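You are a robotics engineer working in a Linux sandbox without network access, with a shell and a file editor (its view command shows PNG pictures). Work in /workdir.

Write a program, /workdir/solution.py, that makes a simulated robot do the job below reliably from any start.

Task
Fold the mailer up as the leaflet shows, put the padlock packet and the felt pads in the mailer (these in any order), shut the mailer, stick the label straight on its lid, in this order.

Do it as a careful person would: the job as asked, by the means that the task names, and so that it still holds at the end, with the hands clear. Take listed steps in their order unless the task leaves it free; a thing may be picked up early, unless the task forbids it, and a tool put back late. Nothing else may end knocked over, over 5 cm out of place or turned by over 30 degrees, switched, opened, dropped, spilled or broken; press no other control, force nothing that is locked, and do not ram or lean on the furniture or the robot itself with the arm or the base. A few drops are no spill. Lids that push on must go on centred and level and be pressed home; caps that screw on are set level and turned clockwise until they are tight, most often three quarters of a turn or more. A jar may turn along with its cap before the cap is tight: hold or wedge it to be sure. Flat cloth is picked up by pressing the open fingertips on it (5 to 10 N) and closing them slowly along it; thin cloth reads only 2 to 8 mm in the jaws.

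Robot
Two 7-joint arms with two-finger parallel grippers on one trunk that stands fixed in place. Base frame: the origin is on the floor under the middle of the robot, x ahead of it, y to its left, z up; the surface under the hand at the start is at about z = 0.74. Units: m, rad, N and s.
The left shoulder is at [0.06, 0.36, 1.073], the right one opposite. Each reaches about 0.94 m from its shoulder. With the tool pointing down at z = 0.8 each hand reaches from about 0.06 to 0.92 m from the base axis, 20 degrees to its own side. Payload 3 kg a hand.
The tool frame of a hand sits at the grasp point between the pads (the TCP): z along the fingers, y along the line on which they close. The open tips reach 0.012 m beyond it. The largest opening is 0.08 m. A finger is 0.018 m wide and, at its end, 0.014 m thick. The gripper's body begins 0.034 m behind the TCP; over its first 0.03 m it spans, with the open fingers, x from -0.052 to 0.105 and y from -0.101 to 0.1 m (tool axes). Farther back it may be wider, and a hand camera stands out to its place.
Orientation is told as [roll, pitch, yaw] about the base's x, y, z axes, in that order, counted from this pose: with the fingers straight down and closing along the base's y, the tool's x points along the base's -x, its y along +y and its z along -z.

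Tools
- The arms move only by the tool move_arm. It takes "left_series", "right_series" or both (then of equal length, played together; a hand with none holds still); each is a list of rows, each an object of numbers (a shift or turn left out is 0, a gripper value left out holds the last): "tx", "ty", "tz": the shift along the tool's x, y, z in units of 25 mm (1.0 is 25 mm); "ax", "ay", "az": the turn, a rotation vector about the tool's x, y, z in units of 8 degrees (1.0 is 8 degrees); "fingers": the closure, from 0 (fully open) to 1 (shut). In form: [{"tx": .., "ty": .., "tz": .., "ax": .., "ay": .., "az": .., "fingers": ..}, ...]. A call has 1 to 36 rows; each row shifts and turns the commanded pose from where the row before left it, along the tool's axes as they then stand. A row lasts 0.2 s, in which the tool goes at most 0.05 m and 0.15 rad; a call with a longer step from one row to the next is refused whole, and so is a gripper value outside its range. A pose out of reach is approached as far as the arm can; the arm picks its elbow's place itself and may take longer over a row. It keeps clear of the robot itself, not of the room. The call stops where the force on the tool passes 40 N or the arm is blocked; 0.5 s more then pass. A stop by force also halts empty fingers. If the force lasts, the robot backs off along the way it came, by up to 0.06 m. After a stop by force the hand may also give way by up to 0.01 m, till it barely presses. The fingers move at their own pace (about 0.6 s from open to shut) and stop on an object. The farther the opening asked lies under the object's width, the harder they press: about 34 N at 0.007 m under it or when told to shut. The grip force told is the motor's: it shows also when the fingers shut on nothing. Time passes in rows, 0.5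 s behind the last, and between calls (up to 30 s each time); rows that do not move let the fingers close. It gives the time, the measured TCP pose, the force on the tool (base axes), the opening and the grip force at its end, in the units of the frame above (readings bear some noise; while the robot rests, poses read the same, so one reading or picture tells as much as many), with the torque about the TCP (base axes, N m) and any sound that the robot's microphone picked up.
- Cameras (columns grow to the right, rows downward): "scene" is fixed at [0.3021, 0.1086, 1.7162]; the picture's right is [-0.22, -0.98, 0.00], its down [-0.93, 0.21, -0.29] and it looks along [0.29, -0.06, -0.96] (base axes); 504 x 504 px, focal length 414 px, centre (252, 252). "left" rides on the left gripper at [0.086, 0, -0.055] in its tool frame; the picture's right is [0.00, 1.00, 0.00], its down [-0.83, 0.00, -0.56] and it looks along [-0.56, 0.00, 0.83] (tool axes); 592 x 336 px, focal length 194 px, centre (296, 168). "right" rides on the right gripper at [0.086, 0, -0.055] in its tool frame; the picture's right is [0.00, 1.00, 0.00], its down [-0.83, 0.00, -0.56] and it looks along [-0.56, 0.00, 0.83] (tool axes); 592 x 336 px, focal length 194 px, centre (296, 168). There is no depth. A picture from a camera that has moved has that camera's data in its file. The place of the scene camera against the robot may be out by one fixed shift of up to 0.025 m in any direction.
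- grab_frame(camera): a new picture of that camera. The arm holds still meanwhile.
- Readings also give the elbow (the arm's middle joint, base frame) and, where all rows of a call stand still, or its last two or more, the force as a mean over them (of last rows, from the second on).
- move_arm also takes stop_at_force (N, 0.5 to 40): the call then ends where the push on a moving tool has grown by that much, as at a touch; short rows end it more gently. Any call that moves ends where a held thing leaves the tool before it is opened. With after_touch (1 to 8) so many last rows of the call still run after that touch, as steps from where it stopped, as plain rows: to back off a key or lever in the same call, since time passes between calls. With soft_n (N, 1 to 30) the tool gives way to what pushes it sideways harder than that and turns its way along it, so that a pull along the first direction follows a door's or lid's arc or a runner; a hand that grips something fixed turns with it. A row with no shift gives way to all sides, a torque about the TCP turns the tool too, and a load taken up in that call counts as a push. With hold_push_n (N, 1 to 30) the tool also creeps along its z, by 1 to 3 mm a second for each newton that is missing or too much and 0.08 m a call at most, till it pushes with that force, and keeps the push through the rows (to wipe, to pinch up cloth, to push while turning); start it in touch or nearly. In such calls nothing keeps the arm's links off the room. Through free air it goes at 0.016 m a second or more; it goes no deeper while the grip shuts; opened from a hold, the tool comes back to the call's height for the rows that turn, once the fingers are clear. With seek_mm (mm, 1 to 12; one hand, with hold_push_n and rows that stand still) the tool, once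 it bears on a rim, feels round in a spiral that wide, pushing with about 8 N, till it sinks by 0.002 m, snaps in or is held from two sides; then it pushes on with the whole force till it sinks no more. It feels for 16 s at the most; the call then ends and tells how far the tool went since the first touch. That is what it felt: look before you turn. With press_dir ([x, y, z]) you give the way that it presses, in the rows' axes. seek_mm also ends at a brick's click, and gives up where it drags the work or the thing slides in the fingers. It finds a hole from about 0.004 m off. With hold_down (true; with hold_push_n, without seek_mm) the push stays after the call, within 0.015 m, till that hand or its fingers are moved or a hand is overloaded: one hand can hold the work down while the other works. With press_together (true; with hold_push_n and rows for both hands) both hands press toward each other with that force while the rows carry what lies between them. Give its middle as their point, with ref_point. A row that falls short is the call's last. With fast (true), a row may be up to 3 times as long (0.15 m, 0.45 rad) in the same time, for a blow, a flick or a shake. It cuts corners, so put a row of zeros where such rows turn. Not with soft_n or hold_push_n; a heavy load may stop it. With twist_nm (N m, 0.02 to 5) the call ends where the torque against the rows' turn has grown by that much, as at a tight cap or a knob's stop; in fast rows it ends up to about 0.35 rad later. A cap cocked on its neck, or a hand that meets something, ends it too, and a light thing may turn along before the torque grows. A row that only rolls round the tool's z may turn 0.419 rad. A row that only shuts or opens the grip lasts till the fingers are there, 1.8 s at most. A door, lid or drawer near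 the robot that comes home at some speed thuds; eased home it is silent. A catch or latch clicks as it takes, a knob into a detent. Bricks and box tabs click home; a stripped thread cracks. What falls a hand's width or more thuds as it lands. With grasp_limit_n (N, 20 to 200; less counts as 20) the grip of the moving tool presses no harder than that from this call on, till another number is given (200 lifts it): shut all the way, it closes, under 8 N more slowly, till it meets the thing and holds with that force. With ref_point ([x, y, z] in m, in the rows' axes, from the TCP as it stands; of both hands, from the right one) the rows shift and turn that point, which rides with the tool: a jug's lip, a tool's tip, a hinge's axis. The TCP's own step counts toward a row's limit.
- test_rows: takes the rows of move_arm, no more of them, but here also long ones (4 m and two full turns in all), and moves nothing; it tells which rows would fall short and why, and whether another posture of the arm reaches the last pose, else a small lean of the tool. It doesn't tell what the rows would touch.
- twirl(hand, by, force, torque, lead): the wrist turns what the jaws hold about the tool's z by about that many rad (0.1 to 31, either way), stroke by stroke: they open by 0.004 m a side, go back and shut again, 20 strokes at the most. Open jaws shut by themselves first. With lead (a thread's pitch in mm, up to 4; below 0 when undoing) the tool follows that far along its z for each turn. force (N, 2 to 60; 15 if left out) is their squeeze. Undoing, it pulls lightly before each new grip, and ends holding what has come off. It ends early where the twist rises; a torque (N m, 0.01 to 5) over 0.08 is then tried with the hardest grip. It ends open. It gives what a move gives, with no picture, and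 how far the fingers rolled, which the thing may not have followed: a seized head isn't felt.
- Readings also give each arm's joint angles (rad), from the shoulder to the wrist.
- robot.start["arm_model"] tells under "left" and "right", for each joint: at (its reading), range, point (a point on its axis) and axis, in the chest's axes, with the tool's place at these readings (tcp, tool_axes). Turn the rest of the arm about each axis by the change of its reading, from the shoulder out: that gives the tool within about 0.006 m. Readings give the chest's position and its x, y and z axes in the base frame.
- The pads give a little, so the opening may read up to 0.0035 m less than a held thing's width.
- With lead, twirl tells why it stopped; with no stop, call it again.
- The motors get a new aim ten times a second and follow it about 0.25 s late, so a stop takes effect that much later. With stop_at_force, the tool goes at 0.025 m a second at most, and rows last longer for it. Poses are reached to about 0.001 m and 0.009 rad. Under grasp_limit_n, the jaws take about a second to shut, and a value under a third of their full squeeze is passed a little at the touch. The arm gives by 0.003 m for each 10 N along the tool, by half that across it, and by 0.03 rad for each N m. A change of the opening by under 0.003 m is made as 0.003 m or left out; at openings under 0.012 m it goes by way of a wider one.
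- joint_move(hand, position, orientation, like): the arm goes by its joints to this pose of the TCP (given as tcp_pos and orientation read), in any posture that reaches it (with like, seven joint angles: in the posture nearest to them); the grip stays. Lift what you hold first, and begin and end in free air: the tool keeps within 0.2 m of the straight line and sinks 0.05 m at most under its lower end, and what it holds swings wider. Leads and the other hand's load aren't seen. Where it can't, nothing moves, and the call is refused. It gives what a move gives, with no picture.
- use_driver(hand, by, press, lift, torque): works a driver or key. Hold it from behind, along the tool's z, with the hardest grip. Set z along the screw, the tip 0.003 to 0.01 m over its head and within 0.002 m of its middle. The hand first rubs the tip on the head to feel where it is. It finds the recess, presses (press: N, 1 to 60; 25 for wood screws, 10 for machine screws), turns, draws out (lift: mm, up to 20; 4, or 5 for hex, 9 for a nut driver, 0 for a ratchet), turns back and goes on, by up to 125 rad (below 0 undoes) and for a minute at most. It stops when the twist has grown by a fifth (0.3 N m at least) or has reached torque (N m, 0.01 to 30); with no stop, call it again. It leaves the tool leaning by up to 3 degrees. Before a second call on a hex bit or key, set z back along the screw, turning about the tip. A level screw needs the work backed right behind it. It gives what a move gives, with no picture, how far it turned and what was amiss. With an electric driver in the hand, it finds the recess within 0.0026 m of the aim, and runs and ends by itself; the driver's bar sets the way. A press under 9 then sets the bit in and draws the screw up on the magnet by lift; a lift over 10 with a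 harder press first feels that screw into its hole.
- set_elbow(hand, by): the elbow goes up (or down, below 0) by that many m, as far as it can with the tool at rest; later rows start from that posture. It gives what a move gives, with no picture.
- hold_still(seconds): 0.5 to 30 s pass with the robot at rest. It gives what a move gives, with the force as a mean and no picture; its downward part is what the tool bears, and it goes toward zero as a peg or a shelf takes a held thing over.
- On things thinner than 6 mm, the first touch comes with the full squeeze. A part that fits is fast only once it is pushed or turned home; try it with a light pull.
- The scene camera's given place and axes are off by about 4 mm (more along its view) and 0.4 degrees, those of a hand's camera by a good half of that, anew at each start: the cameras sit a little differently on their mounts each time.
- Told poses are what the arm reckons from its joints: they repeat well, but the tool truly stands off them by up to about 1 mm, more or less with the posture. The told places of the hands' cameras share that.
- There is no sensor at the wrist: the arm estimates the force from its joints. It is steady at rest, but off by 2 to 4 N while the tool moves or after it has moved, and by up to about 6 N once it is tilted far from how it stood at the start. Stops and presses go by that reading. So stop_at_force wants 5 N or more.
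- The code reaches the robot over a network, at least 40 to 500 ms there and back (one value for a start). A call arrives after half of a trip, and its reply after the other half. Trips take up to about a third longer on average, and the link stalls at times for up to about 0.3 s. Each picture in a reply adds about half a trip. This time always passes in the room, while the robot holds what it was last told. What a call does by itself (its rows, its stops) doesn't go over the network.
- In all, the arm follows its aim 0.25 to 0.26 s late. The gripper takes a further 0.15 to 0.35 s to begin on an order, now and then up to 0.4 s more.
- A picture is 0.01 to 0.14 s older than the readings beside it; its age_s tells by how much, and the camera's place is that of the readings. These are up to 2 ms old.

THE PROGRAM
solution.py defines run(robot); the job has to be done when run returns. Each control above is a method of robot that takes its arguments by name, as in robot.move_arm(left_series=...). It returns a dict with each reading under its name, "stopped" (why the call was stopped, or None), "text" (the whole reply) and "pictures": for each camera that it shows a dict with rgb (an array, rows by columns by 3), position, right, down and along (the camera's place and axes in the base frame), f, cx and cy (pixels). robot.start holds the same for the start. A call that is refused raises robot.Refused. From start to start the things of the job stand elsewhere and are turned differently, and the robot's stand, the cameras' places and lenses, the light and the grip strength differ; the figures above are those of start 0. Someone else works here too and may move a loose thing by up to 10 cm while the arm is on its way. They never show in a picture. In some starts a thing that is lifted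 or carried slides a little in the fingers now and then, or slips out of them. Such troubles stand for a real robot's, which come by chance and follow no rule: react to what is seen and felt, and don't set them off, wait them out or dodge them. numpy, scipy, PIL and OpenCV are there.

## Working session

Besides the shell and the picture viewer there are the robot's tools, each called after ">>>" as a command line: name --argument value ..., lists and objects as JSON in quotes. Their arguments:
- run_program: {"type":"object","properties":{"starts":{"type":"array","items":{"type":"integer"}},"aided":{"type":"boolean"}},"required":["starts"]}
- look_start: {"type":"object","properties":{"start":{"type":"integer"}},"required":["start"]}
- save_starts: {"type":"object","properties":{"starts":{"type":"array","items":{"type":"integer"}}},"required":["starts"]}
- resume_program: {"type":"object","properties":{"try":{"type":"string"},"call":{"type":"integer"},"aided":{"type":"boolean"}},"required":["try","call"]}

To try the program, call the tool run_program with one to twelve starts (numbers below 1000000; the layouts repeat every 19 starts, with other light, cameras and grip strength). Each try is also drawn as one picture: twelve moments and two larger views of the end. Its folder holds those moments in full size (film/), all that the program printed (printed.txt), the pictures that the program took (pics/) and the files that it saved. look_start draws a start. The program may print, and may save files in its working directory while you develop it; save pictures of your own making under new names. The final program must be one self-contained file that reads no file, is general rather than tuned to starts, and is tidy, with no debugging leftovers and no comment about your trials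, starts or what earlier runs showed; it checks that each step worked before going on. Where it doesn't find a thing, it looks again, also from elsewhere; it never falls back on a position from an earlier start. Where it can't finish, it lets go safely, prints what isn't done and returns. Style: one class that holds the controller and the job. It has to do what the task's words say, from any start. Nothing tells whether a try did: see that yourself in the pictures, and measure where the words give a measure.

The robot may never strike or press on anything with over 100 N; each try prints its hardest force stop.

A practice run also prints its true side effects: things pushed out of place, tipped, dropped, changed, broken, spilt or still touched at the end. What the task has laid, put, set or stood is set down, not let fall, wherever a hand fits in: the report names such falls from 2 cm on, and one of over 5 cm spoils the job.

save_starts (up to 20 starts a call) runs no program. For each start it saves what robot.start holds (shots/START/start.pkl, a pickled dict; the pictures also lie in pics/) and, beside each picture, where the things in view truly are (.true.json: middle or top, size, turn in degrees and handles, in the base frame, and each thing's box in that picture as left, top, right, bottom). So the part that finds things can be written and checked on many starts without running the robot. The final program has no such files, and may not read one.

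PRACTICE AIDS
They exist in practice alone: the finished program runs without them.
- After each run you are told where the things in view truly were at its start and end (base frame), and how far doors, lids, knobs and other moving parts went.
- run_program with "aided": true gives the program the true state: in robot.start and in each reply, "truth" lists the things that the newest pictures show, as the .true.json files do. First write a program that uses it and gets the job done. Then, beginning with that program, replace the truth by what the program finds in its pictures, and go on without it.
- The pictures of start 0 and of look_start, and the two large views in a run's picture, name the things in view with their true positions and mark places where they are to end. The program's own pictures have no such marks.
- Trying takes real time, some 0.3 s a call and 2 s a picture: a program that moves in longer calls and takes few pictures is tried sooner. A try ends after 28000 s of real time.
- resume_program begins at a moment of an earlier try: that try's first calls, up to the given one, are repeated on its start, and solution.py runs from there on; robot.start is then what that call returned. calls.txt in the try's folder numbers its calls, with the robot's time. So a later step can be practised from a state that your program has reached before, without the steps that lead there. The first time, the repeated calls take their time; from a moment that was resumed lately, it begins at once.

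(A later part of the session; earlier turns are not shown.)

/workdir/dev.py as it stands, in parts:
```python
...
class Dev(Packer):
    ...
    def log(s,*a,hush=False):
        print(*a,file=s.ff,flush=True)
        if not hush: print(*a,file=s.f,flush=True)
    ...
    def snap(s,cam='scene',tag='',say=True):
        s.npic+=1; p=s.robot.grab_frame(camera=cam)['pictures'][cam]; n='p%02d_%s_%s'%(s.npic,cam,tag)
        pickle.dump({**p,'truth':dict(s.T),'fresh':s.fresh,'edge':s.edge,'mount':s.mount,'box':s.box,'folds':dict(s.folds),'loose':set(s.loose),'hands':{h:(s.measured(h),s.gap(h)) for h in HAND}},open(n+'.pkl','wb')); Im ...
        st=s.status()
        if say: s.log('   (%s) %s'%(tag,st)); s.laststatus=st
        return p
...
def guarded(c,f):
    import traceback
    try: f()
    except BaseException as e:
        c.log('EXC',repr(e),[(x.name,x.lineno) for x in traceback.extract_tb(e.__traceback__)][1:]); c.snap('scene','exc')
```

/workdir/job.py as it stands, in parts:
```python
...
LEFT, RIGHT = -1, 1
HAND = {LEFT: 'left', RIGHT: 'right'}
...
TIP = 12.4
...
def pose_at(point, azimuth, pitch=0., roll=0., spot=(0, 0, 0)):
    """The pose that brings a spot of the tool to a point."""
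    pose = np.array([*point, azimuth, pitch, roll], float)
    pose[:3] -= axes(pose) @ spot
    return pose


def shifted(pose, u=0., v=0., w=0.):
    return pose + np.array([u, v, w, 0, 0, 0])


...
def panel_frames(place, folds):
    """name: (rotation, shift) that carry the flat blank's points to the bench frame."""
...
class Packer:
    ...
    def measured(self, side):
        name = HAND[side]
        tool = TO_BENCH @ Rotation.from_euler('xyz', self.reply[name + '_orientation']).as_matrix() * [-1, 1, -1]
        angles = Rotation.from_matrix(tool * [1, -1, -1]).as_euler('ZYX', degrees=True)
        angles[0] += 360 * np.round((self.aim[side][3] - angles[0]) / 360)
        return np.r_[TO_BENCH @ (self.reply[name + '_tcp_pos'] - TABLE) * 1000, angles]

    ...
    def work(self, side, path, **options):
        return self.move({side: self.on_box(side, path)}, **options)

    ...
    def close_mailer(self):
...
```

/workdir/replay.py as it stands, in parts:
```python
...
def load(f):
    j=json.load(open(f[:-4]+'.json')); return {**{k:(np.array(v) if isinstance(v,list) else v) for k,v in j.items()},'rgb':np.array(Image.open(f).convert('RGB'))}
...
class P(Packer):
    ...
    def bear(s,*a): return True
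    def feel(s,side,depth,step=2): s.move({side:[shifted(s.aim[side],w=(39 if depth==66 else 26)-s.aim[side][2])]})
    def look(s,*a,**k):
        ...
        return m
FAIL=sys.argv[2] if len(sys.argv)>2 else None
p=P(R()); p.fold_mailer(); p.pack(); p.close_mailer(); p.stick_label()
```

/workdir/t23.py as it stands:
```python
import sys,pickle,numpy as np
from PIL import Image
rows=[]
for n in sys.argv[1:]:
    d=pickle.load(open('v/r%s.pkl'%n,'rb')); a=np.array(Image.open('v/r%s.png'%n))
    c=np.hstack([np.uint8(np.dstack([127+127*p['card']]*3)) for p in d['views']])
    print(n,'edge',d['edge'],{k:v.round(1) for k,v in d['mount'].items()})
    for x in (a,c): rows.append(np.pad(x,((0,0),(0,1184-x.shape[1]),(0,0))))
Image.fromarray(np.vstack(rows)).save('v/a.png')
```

View /workdir/v/a.png

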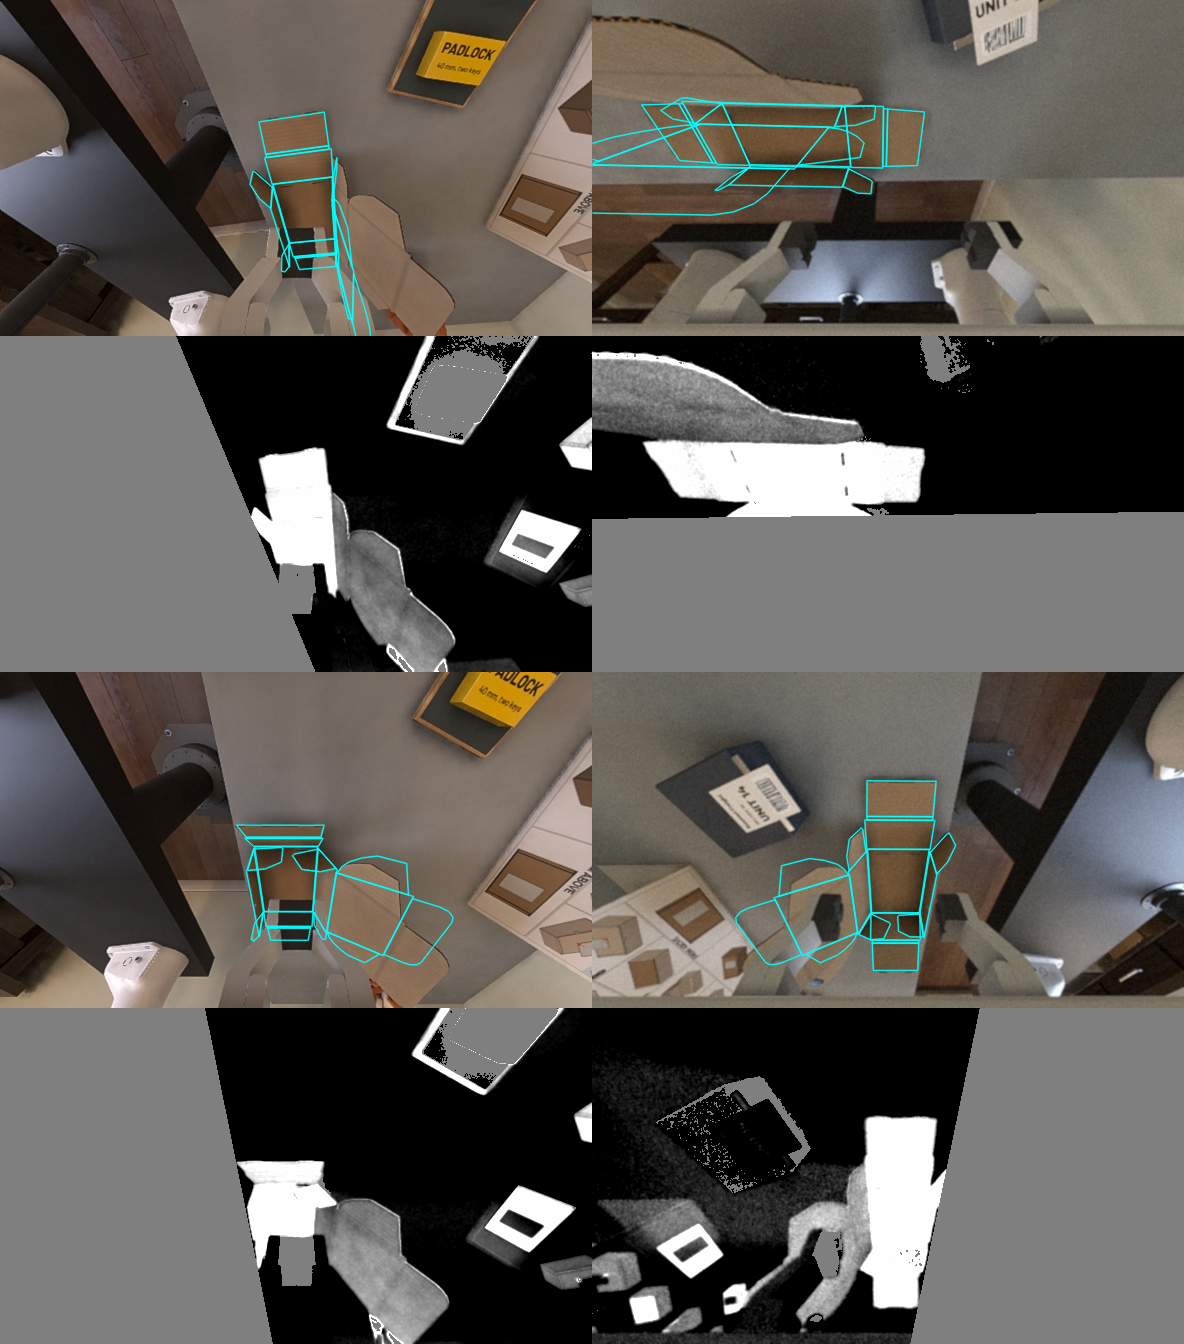

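```bash
cd /workdir && ls shots | sort -n | tr '\n' ' '; echo; for r in runs/*; do n=$(ls $r/p*.pkl 2>/dev/null | wc -l); [ $n -gt 8 ] && echo -n "${r#runs/}:$n "; done; echo; cat t21.py | head -40; cat shots/0/pics/000_scene.true.json | python3 -c "
import json,sys
d=json.load(sys.stdin); d=d if isinstance(d,list) else d.get('things',d)
for t in d:
    if 'leaflet' in t['name'] or t['name']=='mailer lid': print(t)"
```

```text
0 1 2 3 4 5 6 7 8 9 10 11 12 13 14 15 16 17 18 
034_start11:14 034_start8:16 034_start9:16 035_start9:10 036_start12:13 036_start14:13 036_start8:13 036_start9:13 037_start12:17 037_start8:16 037_start9:18 038_start12:23 038_start8:23 038_start9:13 039_start12:24 039_start8:13 039_start9:24 040_start0:17 041_start0:14 042_start0:49 042_start12:21 042_start8:23 044_start0:44 044_start12:22 044_start14:44 044_start8:27 044_start9:24 045_start0:15 046_start12:9 047_start12:21 048_start12:54 048_start14:56 048_start15:56 048_start8:53 048_start9:56 049_start1:58 049_start2:56 049_start3:56 049_start4:58 049_start5:35 049_start6:25 050_start5:18 051_start5:24 052_start5:22 053_start25:56 053_start26:55 053_start29:59 053_start30:65 053_start32:58 053_start35:58 053_start36:59 053_start37:58 054_start25:15 055_start25:45 
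"""find_thing on all stored pictures whose hand is near the thing"""
import sys,pickle,glob,os,numpy as np
from dev import *
from multiprocessing import Pool
def cases(f):
    p=pickle.load(open(f,'rb')); out=[]
    side=LEFT if '_left_' in f else RIGHT
    if p['box'] is None or 'scene' in f: return out
    h,g=p['hands'][side]; p=remounted(p,p['mount'][side]) if False else p
    for n,tn in (('label','address label'),('padlock packet',)*2,('felt pads',)*2):
        t=p['truth'].get(tn)
        if t is None or (n=='label')!=(side==RIGHT): continue
        c=bench(t['centre']); d=np.linalg.norm(c[:2]-h[:2]); H=SIZES[n][2]
        if d>(90 if n=='label' else 200 if h[2]>250 else 45) or h[2]>345 or abs(h[5])>5 or t['tilt']>8 or (n!='label' and np.linalg.norm(c[:2]-p['box'][:2])<100 and c[2]<30): continue
        if n!='label' and (p['folds'].get('right inner wall',0)!=90): continue
        if n=='label' and p['folds'].get('lid',0)!=90: continue
        sup=c[2]-H/2
        if n=='label': sup=75 if c[2]>70 else LID-2
        pl,off=match_thing(p,n,sup,h,250 if h[2]>250 and n!='label' else 150 if sup<40 or n=='label' else 80); off*=100
        neg=max(match_thing(p,n,sup,c[:2]+d,120)[1] for d in ((230,0),(-230,0),(0,230),(0,-230)))*100
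        e=relative_pose(np.r_[pl[:2],0,pl[2],0,0],np.r_[c[:2],t['yaw']+(90 if n=='label' else 0)]) if pl is not None else np.full(6,99)
        out.append((n[:3]+('-high' if h[2]>250 else '')+('-held' if n!='label' and g<52 and h[2]<200 else '')+('-lid' if n=='label' and sup<70 else ''),f[6:].replace('_start',':').split('_')[0],off,e[0],e[1],(e[3]+90)%180-90,neg))
    return out
if __name__=='__main__':
    F=[f for r in sorted(glob.glob('runs/04[5-9]_*')+glob.glob('runs/05[03-9]_*')+glob.glob('runs/06*')) for f in sorted(glob.glob(r+'/p*_*.pkl'))]
    with Pool(2) as P: R=sum(P.map(cases,F,20),[])
    for k in sorted({r[0] for r in R}):
        Q=[r for r in R if r[0]==k]; A=np.array([r[2:] for r in Q],float)
        print(k,len(Q),'score min/med',np.sort(A[:,0])[:3].round(),np.median(A[:,0]).round(),'neg',np.sort(A[:,4])[-3:].round(),'|e| med',np.median(abs(A[:,1:4]),0).round(1),'worst:',' '.join('%s(%.0f|%.0f %.0f %.0f)'%r[1:6] for r in sorted(Q,key=lambda r:r[2] if os.environ.get("LOW") else -max(map(abs,r[3:6])))[:4]))
{'name': 'mailer lid', 'centre': [0.658, -0.028, 0.741], 'moves': 'turns', 'axis': [-0.47, -0.88, 0.0], 'pivot': [0.607, -0.001, 0.741], 'now': -0.0, 'shut_open': [90.0, 0.0], 'box': [229, 196, 308, 255]}
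```

View /workdir/runs/056_start131/film.png

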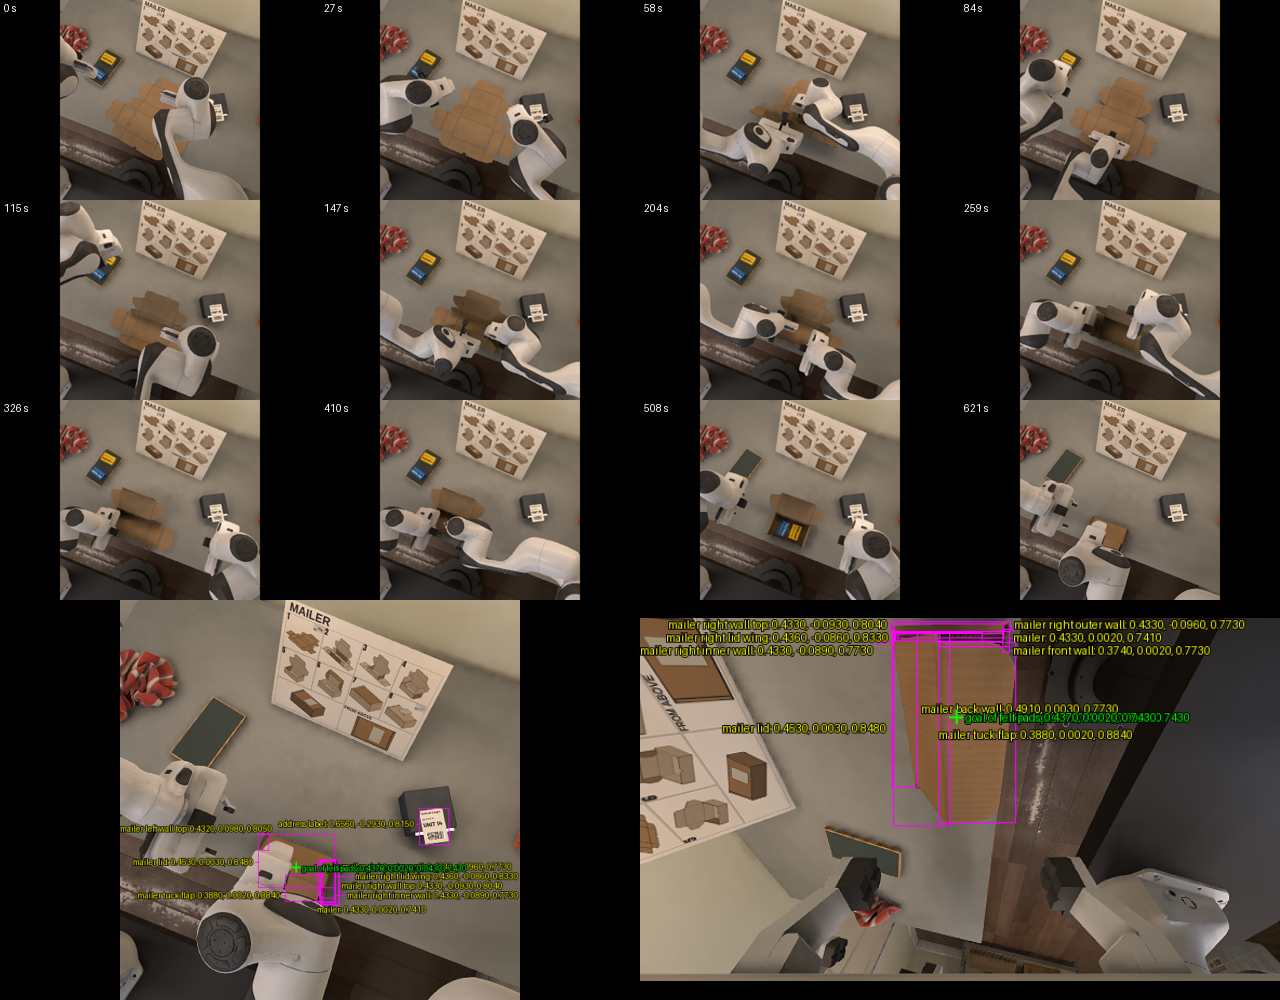

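```bash
cd /workdir && export OMP_NUM_THREADS=1 OPENBLAS_NUM_THREADS=1; tail -45 runs/056_start131/calls.txt | tr '\n' ';'; rm v/r*.p*; timeout 500 python3 replay.py 056_start131 2>&1 | tail -32 | cut -c1-170
```

```text
238 538.8 s move_arm;239 538.9 s grab_frame;240 539.0 s grab_frame;241 544.5 s move_arm;242 546.5 s move_arm;243 550.6 s move_arm;244 556.4 s move_arm;245 558.1 s move_arm;246 560.1 s move_arm;247 562.5 s move_arm;248 565.7 s move_arm;249 565.8 s grab_frame;250 565.9 s grab_frame;251 568.9 s move_arm;252 569.9 s move_arm;253 570.8 s move_arm;254 571.8 s move_arm;255 572.6 s move_arm;256 573.4 s move_arm;257 576.5 s move_arm;258 581.7 s move_arm;259 584.9 s move_arm;260 586.9 s move_arm;261 588.9 s move_arm;262 590.8 s move_arm;263 592.2 s move_arm;264 593.2 s move_arm;265 594.7 s move_arm;266 595.7 s move_arm;267 597.2 s move_arm;268 598.2 s move_arm;269 599.7 s move_arm;270 600.7 s move_arm;271 602.2 s move_arm;272 603.2 s move_arm;273 604.7 s move_arm;274 605.8 s move_arm;275 607.2 s move_arm;276 608.3 s move_arm;277 609.8 s move_arm;278 613.1 s move_arm;279 615.1 s move_arm;280 616.9 s move_arm;281 618.7 s move_arm;282 620.6 s move_arm;025 slide_to_edge fold_walls [ 19.  453.   -0.8] 
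030 crease_walls fold_walls [ 20.  453.4  -0.9] 
049 crease_walls fold_walls [ 18.1 455.6  -1.7] back wall:29 base:29 front wall:38
062 fold_walls fold_mailer [ 17.  455.1  -1.9] back wall:29 front wall:38
079 fold_walls fold_mailer [ 15.9 453.1  -0.7] back wall:77 front wall:38 lid:-16
095 fold_walls fold_mailer [ 15.2 457.5  -1.8] back wall:77 front wall:92 lid:-16
110 raise_side fold_left_side [ 50. 458.   0.] back wall:77 front wall:92 lid:-16
124 seen raise_side [ 50.7 458.    0. ] back wall:77 front wall:92 lid:-16
132 seen raise_side [ 49.4 458.    0. ] back wall:77 front wall:92 left outer wall:46 lid:-16
138 look_from_aside take_flap [ 5.000e+01  4.579e+02 -3.000e-01] back wall:68 front wall:91 left outer wall:44 lid:-14
169 fold_right_side fold_mailer [ 51.3 458.7  -0.6] lid:-48 tuck flap:57
178 raise_side fold_right_side [-98.6 448.    0. ] front wall:90 lid:-48 tuck flap:57
190 seen raise_side [-98.5 448.    0. ] front wall:90 lid:-48 tuck flap:57
198 seen raise_side [-97.5 448.    0. ] front wall:90 lid:-48 right outer wall:46 tuck flap:57
228 lay_packet pack [ -0.9 436.   -1.6] lid:-48 tuck flap:57
235 lay_packet pack [-2.600e+00  4.578e+02 -4.000e-01] lid:-49 tuck flap:57
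Traceback (most recent call last):
  File "/workdir/replay.py", line 43, in <module>
    p=P(R()); p.fold_mailer(); p.pack(); p.close_mailer(); p.stick_label()
                               ~~~~~~^^
  File "/workdir/job.py", line 1030, in pack
    if np.all(abs(found - self.box)[:2] < (75, 40)) or self.grip_packet(name, found) and self.lay_packet(name):
                                                       ~~~~~~~~~~~~~~~~^^^^^^^^^^^^^
  File "/workdir/job.py", line 970, in grip_packet
    picture = self.picture(LEFT)
  File "/workdir/job.py", line 509, in picture
    picture = remounted(self.robot.grab_frame(camera=HAND[side])['pictures'][HAND[side]], self.mount[side])
                        ~~~~~~~~~~~~~~~~~~~~~^^^^^^^^^^^^^^^^^^^
  File "/workdir/replay.py", line 15, in grab_frame
    s.last=files.pop(0); assert camera in s.last,(camera,s.last); return {'pictures':{camera:load(s.last)}}
                                ^^^^^^^^^^^^^^^^
AssertionError: ('left', 'runs/056_start131/pics/242_right.png')
```

```bash
cd /workdir && ls runs/056_start131/pics/*.png | sed 's#.*/##' | tail -26 | tr '\n' ' '; sed -n 176,238p runs/056_start131/calls.txt | awk '{printf "%s:%s:%s ",$1,$2,substr($4,1,1)}'; python3 t23.py 228 235
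```

```text
178_right.png 190_right.png 198_right.png 221_left.png 223_left.png 227_left.png 228_right.png 234_left.png 235_right.png 236_left.png 241_left.png 242_right.png 245_left.png 247_left.png 252_left.png 253_right.png 259_left.png 260_right.png 266_left.png 267_right.png 277_left.png 278_right.png 281_left.png 282_right.png 292_left.png 293_right.png 176:416.6:j 177:422.0:m 178:424.8:m 179:426.1:j 180:427.1:m 181:428.5:m 182:432.5:j 183:432.6:g 184:437.0:m 185:437.1:g 186:438.6:m 187:442.8:m 188:445.8:m 189:445.9:g 190:446.0:g 191:453.3:m 192:454.1:m 193:455.7:m 194:456.9:m 195:457.0:g 196:457.1:g 197:457.5:g 198:458.6:m 199:462.6:m 200:465.6:m 201:466.9:m 202:467.0:g 203:467.1:g 204:468.9:m 205:471.5:j 206:471.6:g 207:476.9:m 208:476.9:g 209:478.2:m 210:482.5:m 211:485.7:m 212:485.9:g 213:486.0:g 214:492.4:m 215:493.1:m 216:497.1:m 217:500.1:m 218:501.5:m 219:501.6:g 220:501.7:g 221:503.1:m 222:507.5:j 223:508.5:m 224:509.2:m 225:509.3:g 226:509.4:g 227:514.7:m 228:516.7:m 229:520.9:m 230:526.7:m 231:528.5:m 232:530.5:m 233:533.2:m 234:536.7:m 235:536.8:g 236:536.9:g 237:538.0:m 238:538.8:m 228 edge 358.0 {-1: array([ 1. ,  0.1, -4.4,  0.1,  0.3,  0. ]), 1: array([ 0.3,  0.3,  0. , -0.3, -0.2,  0.2])}
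235 edge 358.0 {-1: array([ 1. ,  0.1, -4.4,  0.1,  0.3,  0. ]), 1: array([ 0.3,  0.3,  0. , -0.3, -0.2,  0.2])}
```

View /workdir/v/a.png

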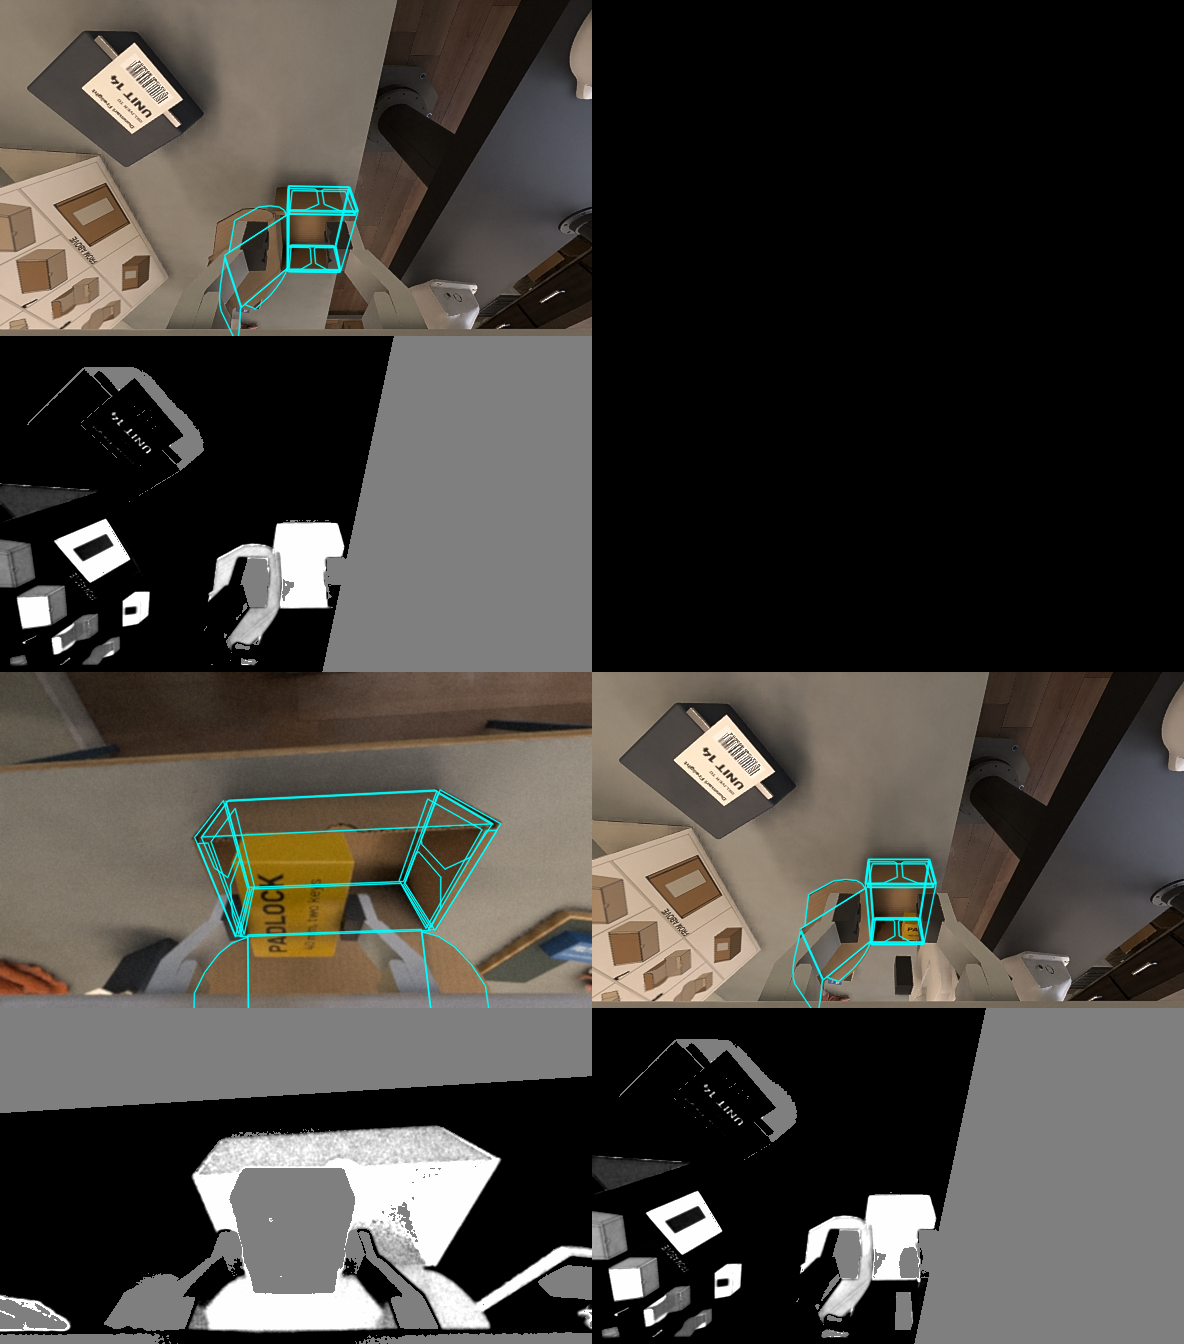

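```bash
cd /workdir && export OMP_NUM_THREADS=1 OPENBLAS_NUM_THREADS=1; python3 - <<'EOF'
s=open('replay.py').read()
s=s.replace("w=(39 if depth==66 else 26)-s.aim[side][2])]})","w=((80 if BLOCK and BLOCK.pop(0)=='1' else 39) if depth==66 else 26)-s.aim[side][2])]})")
s=s.replace("FAIL=sys.argv","import os; BLOCK=list(os.environ.get('BLOCK',''))\nnp.set_printoptions(suppress=True)\nFAIL=sys.argv")
open('replay.py','w').write(s)
EOF
BLOCK=1 timeout 500 python3 replay.py 056_start131 2>&1 | tail -12 | cut -c1-170;  python3 t23.py 282 293
```

```text
178 raise_side fold_right_side [-98.6 448.    0. ] front wall:90 lid:-48 tuck flap:57
190 seen raise_side [-98.5 448.    0. ] front wall:90 lid:-48 tuck flap:57
198 seen raise_side [-97.5 448.    0. ] front wall:90 lid:-48 right outer wall:46 tuck flap:57
228 lay_packet pack [ -0.9 436.   -1.6] lid:-48 tuck flap:57
235 lay_packet pack [ -2.6 457.8  -0.4] lid:-49 tuck flap:57
242 lay_packet pack [ -3.  457.6  -0.1] lid:-49 tuck flap:142
253 lay_packet pack [ -1.1 457.1   0.1] lid:-49 tuck flap:142
260 lay_packet pack [  0.9 456.9   0.3] lid:-48 tuck flap:146
267 look_from_aside take_flap [  0.2 457.4   0. ] lid:-47 tuck flap:146
278 fold_wings close_mailer [ -0.2 454.1   0.3] lid:-43 right lid wing:92 tuck flap:57
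282 look_from_aside take_flap [ -0.1 454.2   0.4] lid:-43 right lid wing:92 tuck flap:57
293 fold_wings close_mailer [ -0.1 444.    0.2] left lid wing:86 lid:-51 right lid wing:92 tuck flap:77
282 edge 358.0 {-1: array([ 1. ,  0.1, -4.4,  0.1,  0.3,  0. ]), 1: array([ 0.3,  0.3,  0. , -0.3, -0.2,  0.2])}
293 edge 358.0 {-1: array([ 1. ,  0.1, -4.4,  0.1,  0.3,  0. ]), 1: array([ 0.3,  0.3,  0. , -0.3, -0.2,  0.2])}
```

View /workdir/v/a.png

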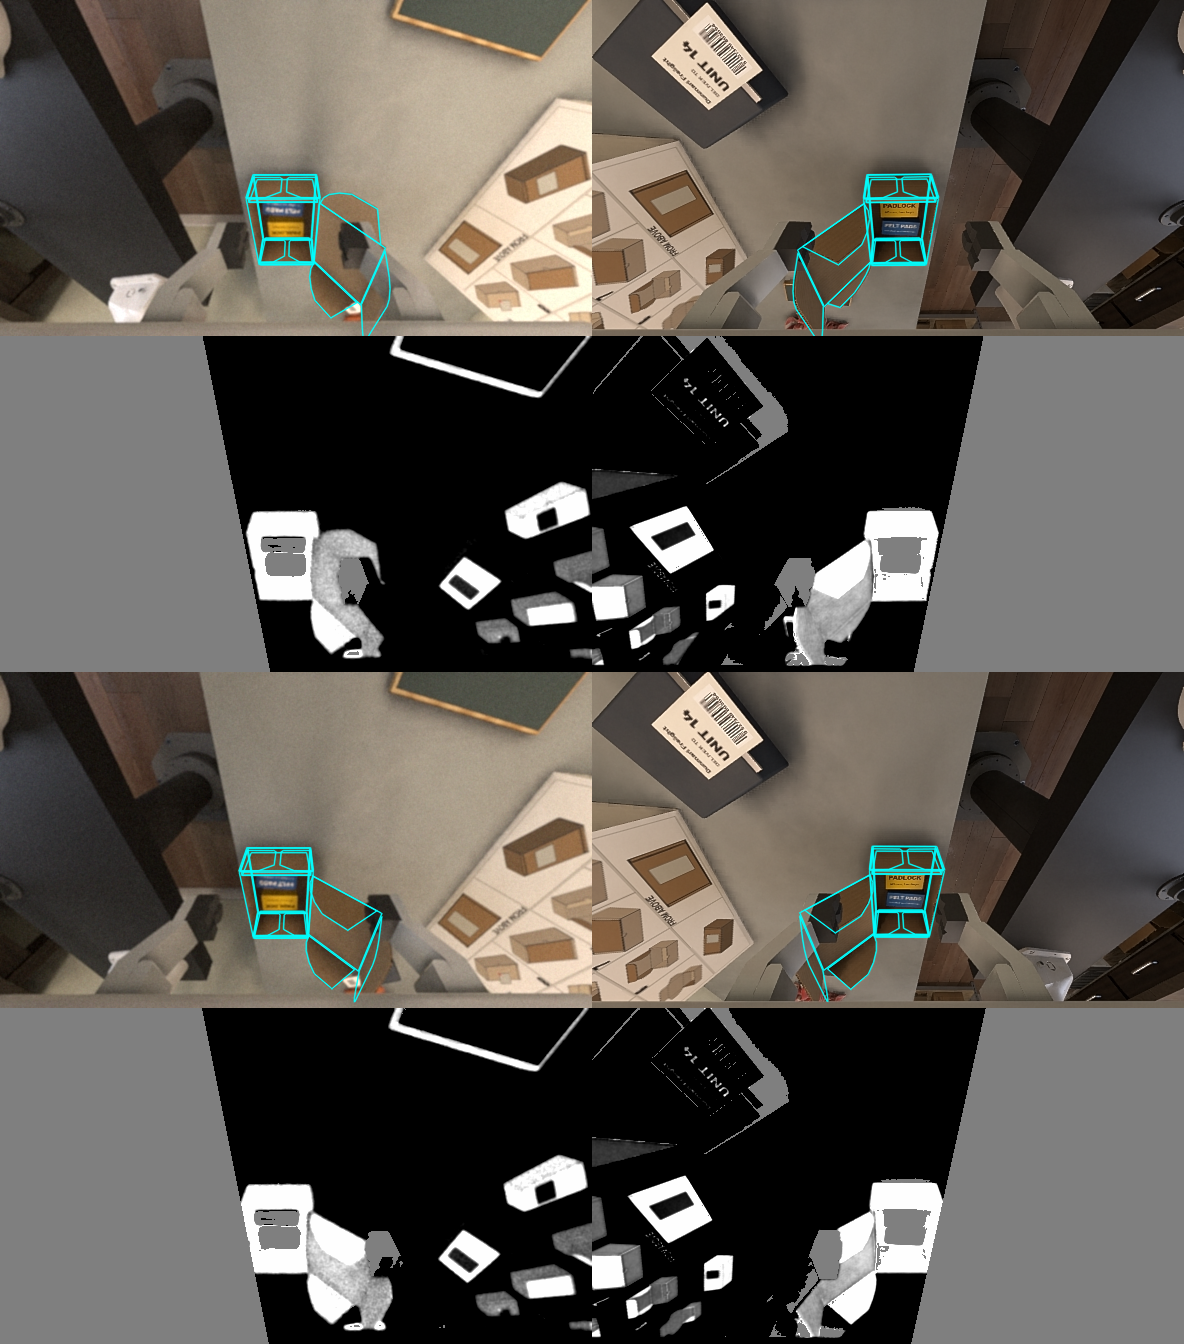

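```bash
cd /workdir && python3 - <<'EOF'
import pickle
d=pickle.load(open('v/r293.pkl','rb')); print(d.keys(), d['aim'])
pickle.dump({k:v for k,v in d.items() if k not in ('reply','views')},open('runs/056_start131/state_250.pkl','wb'))
EOF
cat > solution.py <<'EOF'
import sys; sys.path.insert(0,'/workdir')
from dev import *
def run(robot):
    c=Dev(robot,resume=('056_start131',250)); c.fold_wings=lambda:None
    c.log('aim',c.aim,[c.measured(h) for h in HAND])
    def f():
        c.close_mailer(); c.log('DONE'); c.snap()
    guarded(c,f)
EOF
```

```text
dict_keys(['reply', 'aim', 'told', 'posture', 'box', 'folds', 'loose', 'edge', 'clicked', 'views', 'around', 'mount']) {-1: array([-230.25729752,  472.58679077,  240.        , -179.58753641,
          0.        ,   -0.        ]), 1: array([2.29730783e+02, 4.75898232e+02, 2.40000000e+02, 4.12463593e-01,
       0.00000000e+00, 0.00000000e+00])}
```

>>> resume_program --try "056_start131" --call 250 --aided true

```text
start 131: the program ran to its end; ended at 609 s after 27 calls; force stops 8, the hardest at 60 N; side effects: order lid is still touched; order flap is still touched; order left side is still touched; order left roll is still touched; picture: runs/057_start131/film.png
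truly, at the start (base frame, m): mailer middle [0.463, 0.022, 0.741], turned -99.0 degrees; padlock packet middle [0.749, 0.363, 0.765], turned 82.0 degrees; mailer inside top [0.467, 0.021, 0.743], turned -99.0 degrees; felt pads middle [0.651, 0.384, 0.763], turned 73.0 degrees; address label middle [0.656, -0.293, 0.815], turned -62.0 degrees; mailer right lid wing middle [0.624, -0.115, 0.741], turned to 0.0 degrees (shut 90.0, open 0.0); mailer right back ear middle [0.533, -0.111, 0.741], turned to 0.0 degrees (shut 90.0, open 0.0); mailer lid middle [0.641, -0.005, 0.741], turned to -0.0 degrees (shut 90.0, open 0.0); mailer back wall middle [0.553, 0.008, 0.741], turned to -0.0 degrees (shut 90.0, open 0.0); label feeder middle [0.692, -0.274, 0.777], turned -62.0 degrees; mailer right outer wall middle [0.443, -0.106, 0.741], turned to -0.0 degrees (shut 90.0, open 0.0); mailer right wall top middle [0.438, -0.141, 0.741], turned to 0.0 degrees (shut 90.0, open 0.0); mailer right inner wall middle [0.433, -0.175, 0.741], turned to 0.0 degrees (shut 90.0, open 0.0); mailer tuck flap middle [0.725, -0.018, 0.741], turned to -0.0 degrees (shut 90.0, open 0.0); order board middle [0.7, 0.373, 0.747], turned 78.0 degrees; mailer left inner wall middle [0.493, 0.219, 0.741], turned to 0.0 degrees (shut 90.0, open 0.0)
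truly, at the end (base frame, m): mailer middle [0.432, 0.002, 0.741], turned -92.0 degrees; padlock packet middle [0.43, -0.032, 0.754], turned 178.0 degrees; felt pads middle [0.428, 0.035, 0.752], turned 173.0 degrees; address label middle [0.656, -0.293, 0.815], turned -62.0 degrees; mailer tuck flap middle [0.372, 0.004, 0.845], turned to 68.5 degrees (shut 90.0, open 0.0); mailer left wall top middle [0.435, 0.097, 0.804], turned to 91.3 degrees (shut 90.0, open 0.0); mailer left lid wing middle [0.433, 0.09, 0.814], turned to 88.6 degrees (shut 90.0, open 0.0); mailer left outer wall middle [0.435, 0.1, 0.773], turned to 90.0 degrees (shut 90.0, open 0.0); mailer left inner wall middle [0.435, 0.093, 0.773], turned to 88.0 degrees (shut 90.0, open 0.0); mailer left back ear middle [0.468, 0.096, 0.772], turned to 89.6 degrees (shut 90.0, open 0.0); mailer lid middle [0.443, 0.002, 0.834], turned to 60.7 degrees (shut 90.0, open 0.0); mailer right lid wing middle [0.428, -0.086, 0.814], turned to 88.3 degrees (shut 90.0, open 0.0); mailer right wall top middle [0.429, -0.093, 0.804], turned to 92.2 degrees (shut 90.0, open 0.0); mailer back wall middle [0.492, 0.0, 0.773], turned to 88.8 degrees (shut 90.0, open 0.0); mailer right inner wall middle [0.43, -0.089, 0.773], turned to 87.2 degrees (shut 90.0, open 0.0); mailer right outer wall middle [0.429, -0.096, 0.773], turned to 89.6 degrees (shut 90.0, open 0.0)
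truly, parts that move: mailer right lid wing turns from 90 (shut) to 0 (open) degrees: 0 at the start, 0 to 151.6 on the way, 88.3 at the end; mailer right back ear turns from 90 (shut) to 0 (open) degrees: 0 at the start, -8 to 161.7 on the way, 89.5 at the end; mailer lid turns from 90 (shut) to 0 (open) degrees: -0 at the start, -89.3 to 61.8 on the way, 60.7 at the end; mailer back wall turns from 90 (shut) to 0 (open) degrees: -0 at the start, -0 to 138.7 on the way, 88.8 at the end; mailer right outer wall turns from 90 (shut) to 0 (open) degrees: -0 at the start, -0 to 90.4 on the way, 89.6 at the end; mailer right wall top turns from 90 (shut) to 0 (open) degrees: 0 at the start, -0.1 to 99.1 on the way, 92.2 at the end; mailer right inner wall turns from 90 (shut) to 0 (open) degrees: 0 at the start, 0 to 110.6 on the way, 87.2 at the end; mailer tuck flap turns from 90 (shut) to 0 (open) degrees: -0 at the start, -1.3 to 109.4 on the way, 68.5 at the end
```

```bash
cd /workdir; ./lg 057_start131 "" 40 330 | tail -n +3; echo; ./lg 055_start25 "== fold_wings" 20 330 full
```

```text
       0.00000000e+00, 0.00000000e+00])} [array([-2.30400000e+02,  4.72200000e+02,  2.39800000e+02, -1.79610599e+02,
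       -1.71887339e-01, -5.72957795e-02]), array([230.5       , 476.1       , 239.9       ,   0.58462741,
         0.        ,   0.        ])]
1 568.5 close_mailer:1128 L[-108 -1 78] g60.1 {f+/lOW 2, f-/lOW 2}
 >> lWG=83 rWG=85 ~rIW=86 LID=-52 TF=58 box[-1 -0 1|-0] t0
2 569.6 close_mailer:1129 L[-108 -1 75] g60.1 {f+/lOW 1, f+/lWT 1, f-/lOW 1, f-/lWT 1}
3 570.6 close_mailer:1129 L[-108 -1 74] e[0 -1 4|0] F[-1 -1 11] g60.1 {f+/lOW 1, f+/lWT 1, f-/lOW 1, f-/lWT 1}
 >> lWG=83 rWG=85 ~rIW=86 LID=-52 ~TF=58 box[-1 -0 1|-0] t0
4 571.7 close_mailer:1129 L[-108 -1 74] e[0 -1 7|0] F[-1 -1 18] g60.1 {f+/lOW 2, f+/lWT 1, f-/lOW 1, f-/lWT 1}
5 572.5 close_mailer:1129 L[-108 -1 73] e[-0 -1 7|1] F[-1 -1 18] g60.1 {f+/lOW 2, f+/lWT 0, f-/lOW 2, f-/lWT 0}
 >> lWG=83 rWG=85 rIW=86 LID=-52 ~TF=58 box[-1 -0 1|-0] t0
6 573.4 close_mailer:1129 L[-108 -1 73] e[-0 -1 7|1] F[-2 -2 21] g60.1 {f+/lOW 1, f+/lWT 0, f-/lOW 1, f-/lWT 0}
7 576.4 shut_lid:1115 R[-10 203 156] g69.9 {body/TF 0, f+/TF 1}
 >> lWG=83 rWG=85 ~rIW=86 LID=-53 TF=63 box[-1 -0 1|-0] t0
8 581.7 shut_lid:1116 R[-9 -15 145] F[2 -1 4] g70.7 {f+/TF 1, f-/LID 0}
 >> lWG=86 rWG=85 ~rIW=86 LID=29 TF=87 box[-1 -0 1|-0] t0
9 585.0 shut_lid:1117 R[-9 -26 122] e[1 5 3|2] F[-0 10 5] g57.3/26N {f+/TF 0, f-/LID 0}
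 >> lWG=89 rWG=88 ~rIW=86 LID=40 TF=109 box[0 -2 1|-1] t0
10 587.0 shut_lid:1118 R[-9 -39 102] e[1 3 5|2] F[4 6 15] g61.2/31N {f+/TF 0, f-/LID 0}
 >> lWG=89 rWG=88 ~rIW=86 LID=54 TF=103 box[0 -2 1|-1] t0
11 589.1 shut_lid:1119 R[-9 -53 108] e[1 5 8|4] F[3 10 20] {f+/TF 0, f-/LID 0}
 >> lWG=89 rWG=88 ~rIW=86 LID=58 TF=64 box[0 -2 1|-1] t0
12 591.3 shut_lid:1120 R[-10 -56 105] F[2 0 14] g76.3/24N {f+/TF 0, f-/LID 0} STOP row 7 (right hand): the force on the tool passed its limit at 42 N (t
 >> lWG=88 rWG=88 ~rIW=86 LID=58 TF=74 box[-1 -7 1|-1] t0
13 592.3 shut_lid:1120 L[-108 0 72] e[-0 0 7|1] F[-2 -1 23] g60.1 {f+/lOW 1, f+/lWT 0, f-/lWG 2, f-/lOW 1, f-/lWT 0}
 >> lWG=89 rWG=88 ~rIW=86 LID=58 TF=74 box[-1 -7 1|-1] t0
14 593.4 shut_lid:1120 R[-11 -58 104] F[-0 -1 16] g77.0/20N {f+/TF 0, f-/LID 0} STOP row 3 (right hand): the force on the tool passed its limit at 44 N (t
 >> lWG=89 rWG=88 ~rIW=86 LID=59 TF=72 box[-1 -9 1|-1] t0
15 595.0 shut_lid:1120 L[-109 0 72] e[-0 0 7|1] F[-2 3 27] g59.9 {f+/lOW 0, f+/lWT 0, f-/lOW 1, f-/lWT 0}
 >> lWG=89 rWG=88 ~rIW=86 LID=58 TF=73 box[-1 -9 1|-1] t0
16 596.0 shut_lid:1120 R[-11 -59 104] F[-2 -2 13] g76.3/19N {f+/TF 0} STOP row 3 (right hand): the force on the tool passed its limit at 60 N (t
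 >> lWG=89 rWG=88 ~rIW=86 LID=61 TF=73 box[-2 -12 1|-1] t0
17 597.6 shut_lid:1120 L[-109 1 73] e[-1 1 7|1] F[-4 5 28] g59.4 {f+/lOW 1, f+/lWT 0, f-/lWG 2, f-/lOW 1, f-/lWT 0}
 >> lWG=89 rWG=88 ~rIW=86 LID=59 TF=74 box[-2 -12 1|-1] t0
18 598.7 shut_lid:1120 R[-11 -61 105] F[1 2 7] g75.3/17N {f+/TF 0, f-/LID 0} STOP row 3 (right hand): the force on the tool passed its limit at 58 N (t
 >> lWG=89 rWG=88 ~rIW=86 LID=58 TF=75 box[-2 -12 1|-1] t0
19 600.2 shut_lid:1120 L[-109 1 73] e[-1 1 8|1] F[-6 0 29] g60.2 {f+/lOW 1, f+/lWT 0, f-/lWG 2, f-/lOW 1, f-/lWT 0}
 >> lWG=89 rWG=88 ~rIW=86 LID=60 TF=72 box[-2 -12 1|-1] t0

== fold_wings rIW=86 lWG=87 rWG=82 LID=-44 TF=56 box[-2 0 1|0] t0 #297
298 729.9 close_mailer:1128 L[-108 -1 78] g59.8 {f+/lWT 2, f-/lWT 2}
 >> rIW=86 lWG=87 rWG=82 LID=-44 TF=56 box[-2 0 1|0] t0
299 731.0 close_mailer:1129 L[-109 -1 76] e[-0 -1 2|0] F[1 2 5] g59.8 {f+/lOW 1, f+/lWT 2, f-/lOW 0, f-/lWT 2}
300 732.1 close_mailer:1129 L[-109 -0 76] e[-0 -0 5|0] F[1 1 13] g59.8 {f+/lOW 1, f+/lWT 2, f-/lOW 0, f-/lWT 2}
 >> rIW=86 lWG=87 rWG=82 LID=-44 TF=56 box[-2 0 1|0] t0
301 733.1 close_mailer:1129 L[-109 -1 75] e[-0 -1 6|0] F[0 1 18] g59.8 {f+/lOW 1, f+/lWT 2, f-/lOW 1, f-/lWT 2}
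302 736.3 shut_lid:1115 R[-11 189 171] g70.1 {body/TF 2, f+/TF 2}
303 741.2 shut_lid:1116 R[-10 -13 146] g70.1 {f+/TF 0}
 >> rIW=86 lWG=88 rWG=87 LID=38 TF=83 box[-2 0 1|0] t0
304 744.6 shut_lid:1117 R[-11 -31 120] F[-2 -3 3] g32.2 {f+/TF 0, f-/LID 0}
 >> rIW=86 lWG=89 rWG=88 LID=55 TF=116 box[-2 0 1|0] t0
305 747.5 shut_lid:1118 R[-10 -43 97] F[-5 -2 0] g36.7/3N {f+/TF 0, f-/LID 0}
 >> rIW=86 lWG=89 rWG=88 LID=68 TF=107 box[-2 0 1|0] t0
306 749.7 shut_lid:1119 R[-10 -57 101] g70.1 {f-/LID 0}
 >> rIW=86 lWG=89 rWG=89 LID=70 TF=104 box[-2 0 1|0] t0
307 752.2 shut_lid:1120 R[-10 -62 74] g70.1 {f-/LID 0}
 >> rIW=86 lWG=89 rWG=89 LID=88 TF=92 box[-2 0 1|0] t0
308 753.4 shut_lid:1121 R[-10 -62 71] g70.1 {f-/LID 0}
 >> rIW=86 lWG=89 rWG=89 LID=90 TF=89 box[-2 0 1|0] t0
```

```bash
cd /workdir && for r in runs/04[89]* runs/05[0-7]*; do [ -f $r/full.txt ] && awk -v r=${r#runs/} '/ shut_lid:/{n++; getline x; if(n<=3){match(x,/lWG=[0-9]+/);a=substr(x,RSTART,RLENGTH);match(x,/rWG=[0-9]+/);b=substr(x,RSTART,RLENGTH);match(x,/LID=-?[0-9]+ ~?TF=[0-9]+/); o=o" | "a" "b" "substr(x,RSTART,RLENGTH)}} END{if(n)print r,o}' $r/full.txt; done
cat > solution.py <<'EOF'
import sys; sys.path.insert(0,'/workdir')
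from dev import *
def outside(panel, v, lid, flap=0.):
    rotation, shift = panel_frames((0, 0, 0), {'back wall': 90, 'lid': lid, 'tuck flap': flap})[panel]
    return rotation @ (-10, v, 0) + shift
def lead(lid):
    return pose_at(outside('tuck flap', 267, lid, np.interp(lid, [0, 50], [58, 78])), 0, spot=(0, 35, TIP)), 70
def run(robot):
    c=Dev(robot,resume=('056_start131',250))
    def f():
        wall = pose_at((100, 0, 69), 0, 42, spot=(0, 0, TIP))
        c.work(LEFT, [(shifted(wall, u=70, w=70), 60), shifted(wall, u=15, w=20), wall]); c.bear(LEFT,20.)
        start,_=lead(-65)
        c.work(RIGHT, [(shifted(start, u=110, v=-40, w=80), 70), shifted(start, w=60), start])
        for a in range(-65,46,10):
            c.work(RIGHT,[lead(a-5),lead(a)][a==-65:]); c.log('lead',a,np.interp(a, [0, 50], [58, 78]))
        c.snap('left'); c.snap('right')
    guarded(c,f)
EOF
```

```text
048_start12  |    | lWG=89 rWG=88  | lWG=89 rWG=88 
048_start14  | lWG=86 rWG=87  | lWG=89 rWG=88  | lWG=89 rWG=88 
048_start15  |    | lWG=89 rWG=88  | lWG=89 rWG=88 
048_start8  |    | lWG=89 rWG=88  | lWG=89 rWG=88 
048_start9  |    | lWG=89 rWG=88  | lWG=89 rWG=88 
049_start1  | lWG=87 rWG=86 LID=-44 TF=56 | lWG=89 rWG=88 LID=47 TF=69 | lWG=89 rWG=88 LID=55 TF=114
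049_start2  | lWG=87 rWG=87  | lWG=89 rWG=88  | lWG=89 rWG=88 
049_start3  |    | lWG=89 rWG=88  | lWG=89 rWG=88 
049_start4  |    | lWG=89 rWG=88  | lWG=89 rWG=88 
053_start26  | lWG=86 rWG=86  | lWG=89 rWG=88  | lWG=89 rWG=88 
053_start29  |    | lWG=89 rWG=88 LID=54 TF=115 | lWG=89 rWG=88 LID=68 TF=106
053_start30  | lWG=87 rWG=89 LID=-44 TF=56 | lWG=89 rWG=89 LID=45 TF=70 | lWG=89 rWG=89 LID=55 TF=113
053_start32  |    | lWG=89 rWG=88  | lWG=89 rWG=88 
053_start35  |    | lWG=89 rWG=88  | lWG=89 rWG=88 
053_start36  | lWG=85 rWG=86  | lWG=86 rWG=86  | lWG=89 rWG=88 
053_start37  | lWG=87 rWG=85 LID=-45 TF=57 | lWG=89 rWG=88 LID=48 TF=71 | lWG=89 rWG=88 LID=54 TF=114
055_start25  |    | lWG=89 rWG=88  | lWG=89 rWG=88 
057_start131  | lWG=83 rWG=85 LID=-53 TF=63 | lWG=86 rWG=85 LID=29 TF=87 | lWG=89 rWG=88 LID=40 TF=109
```

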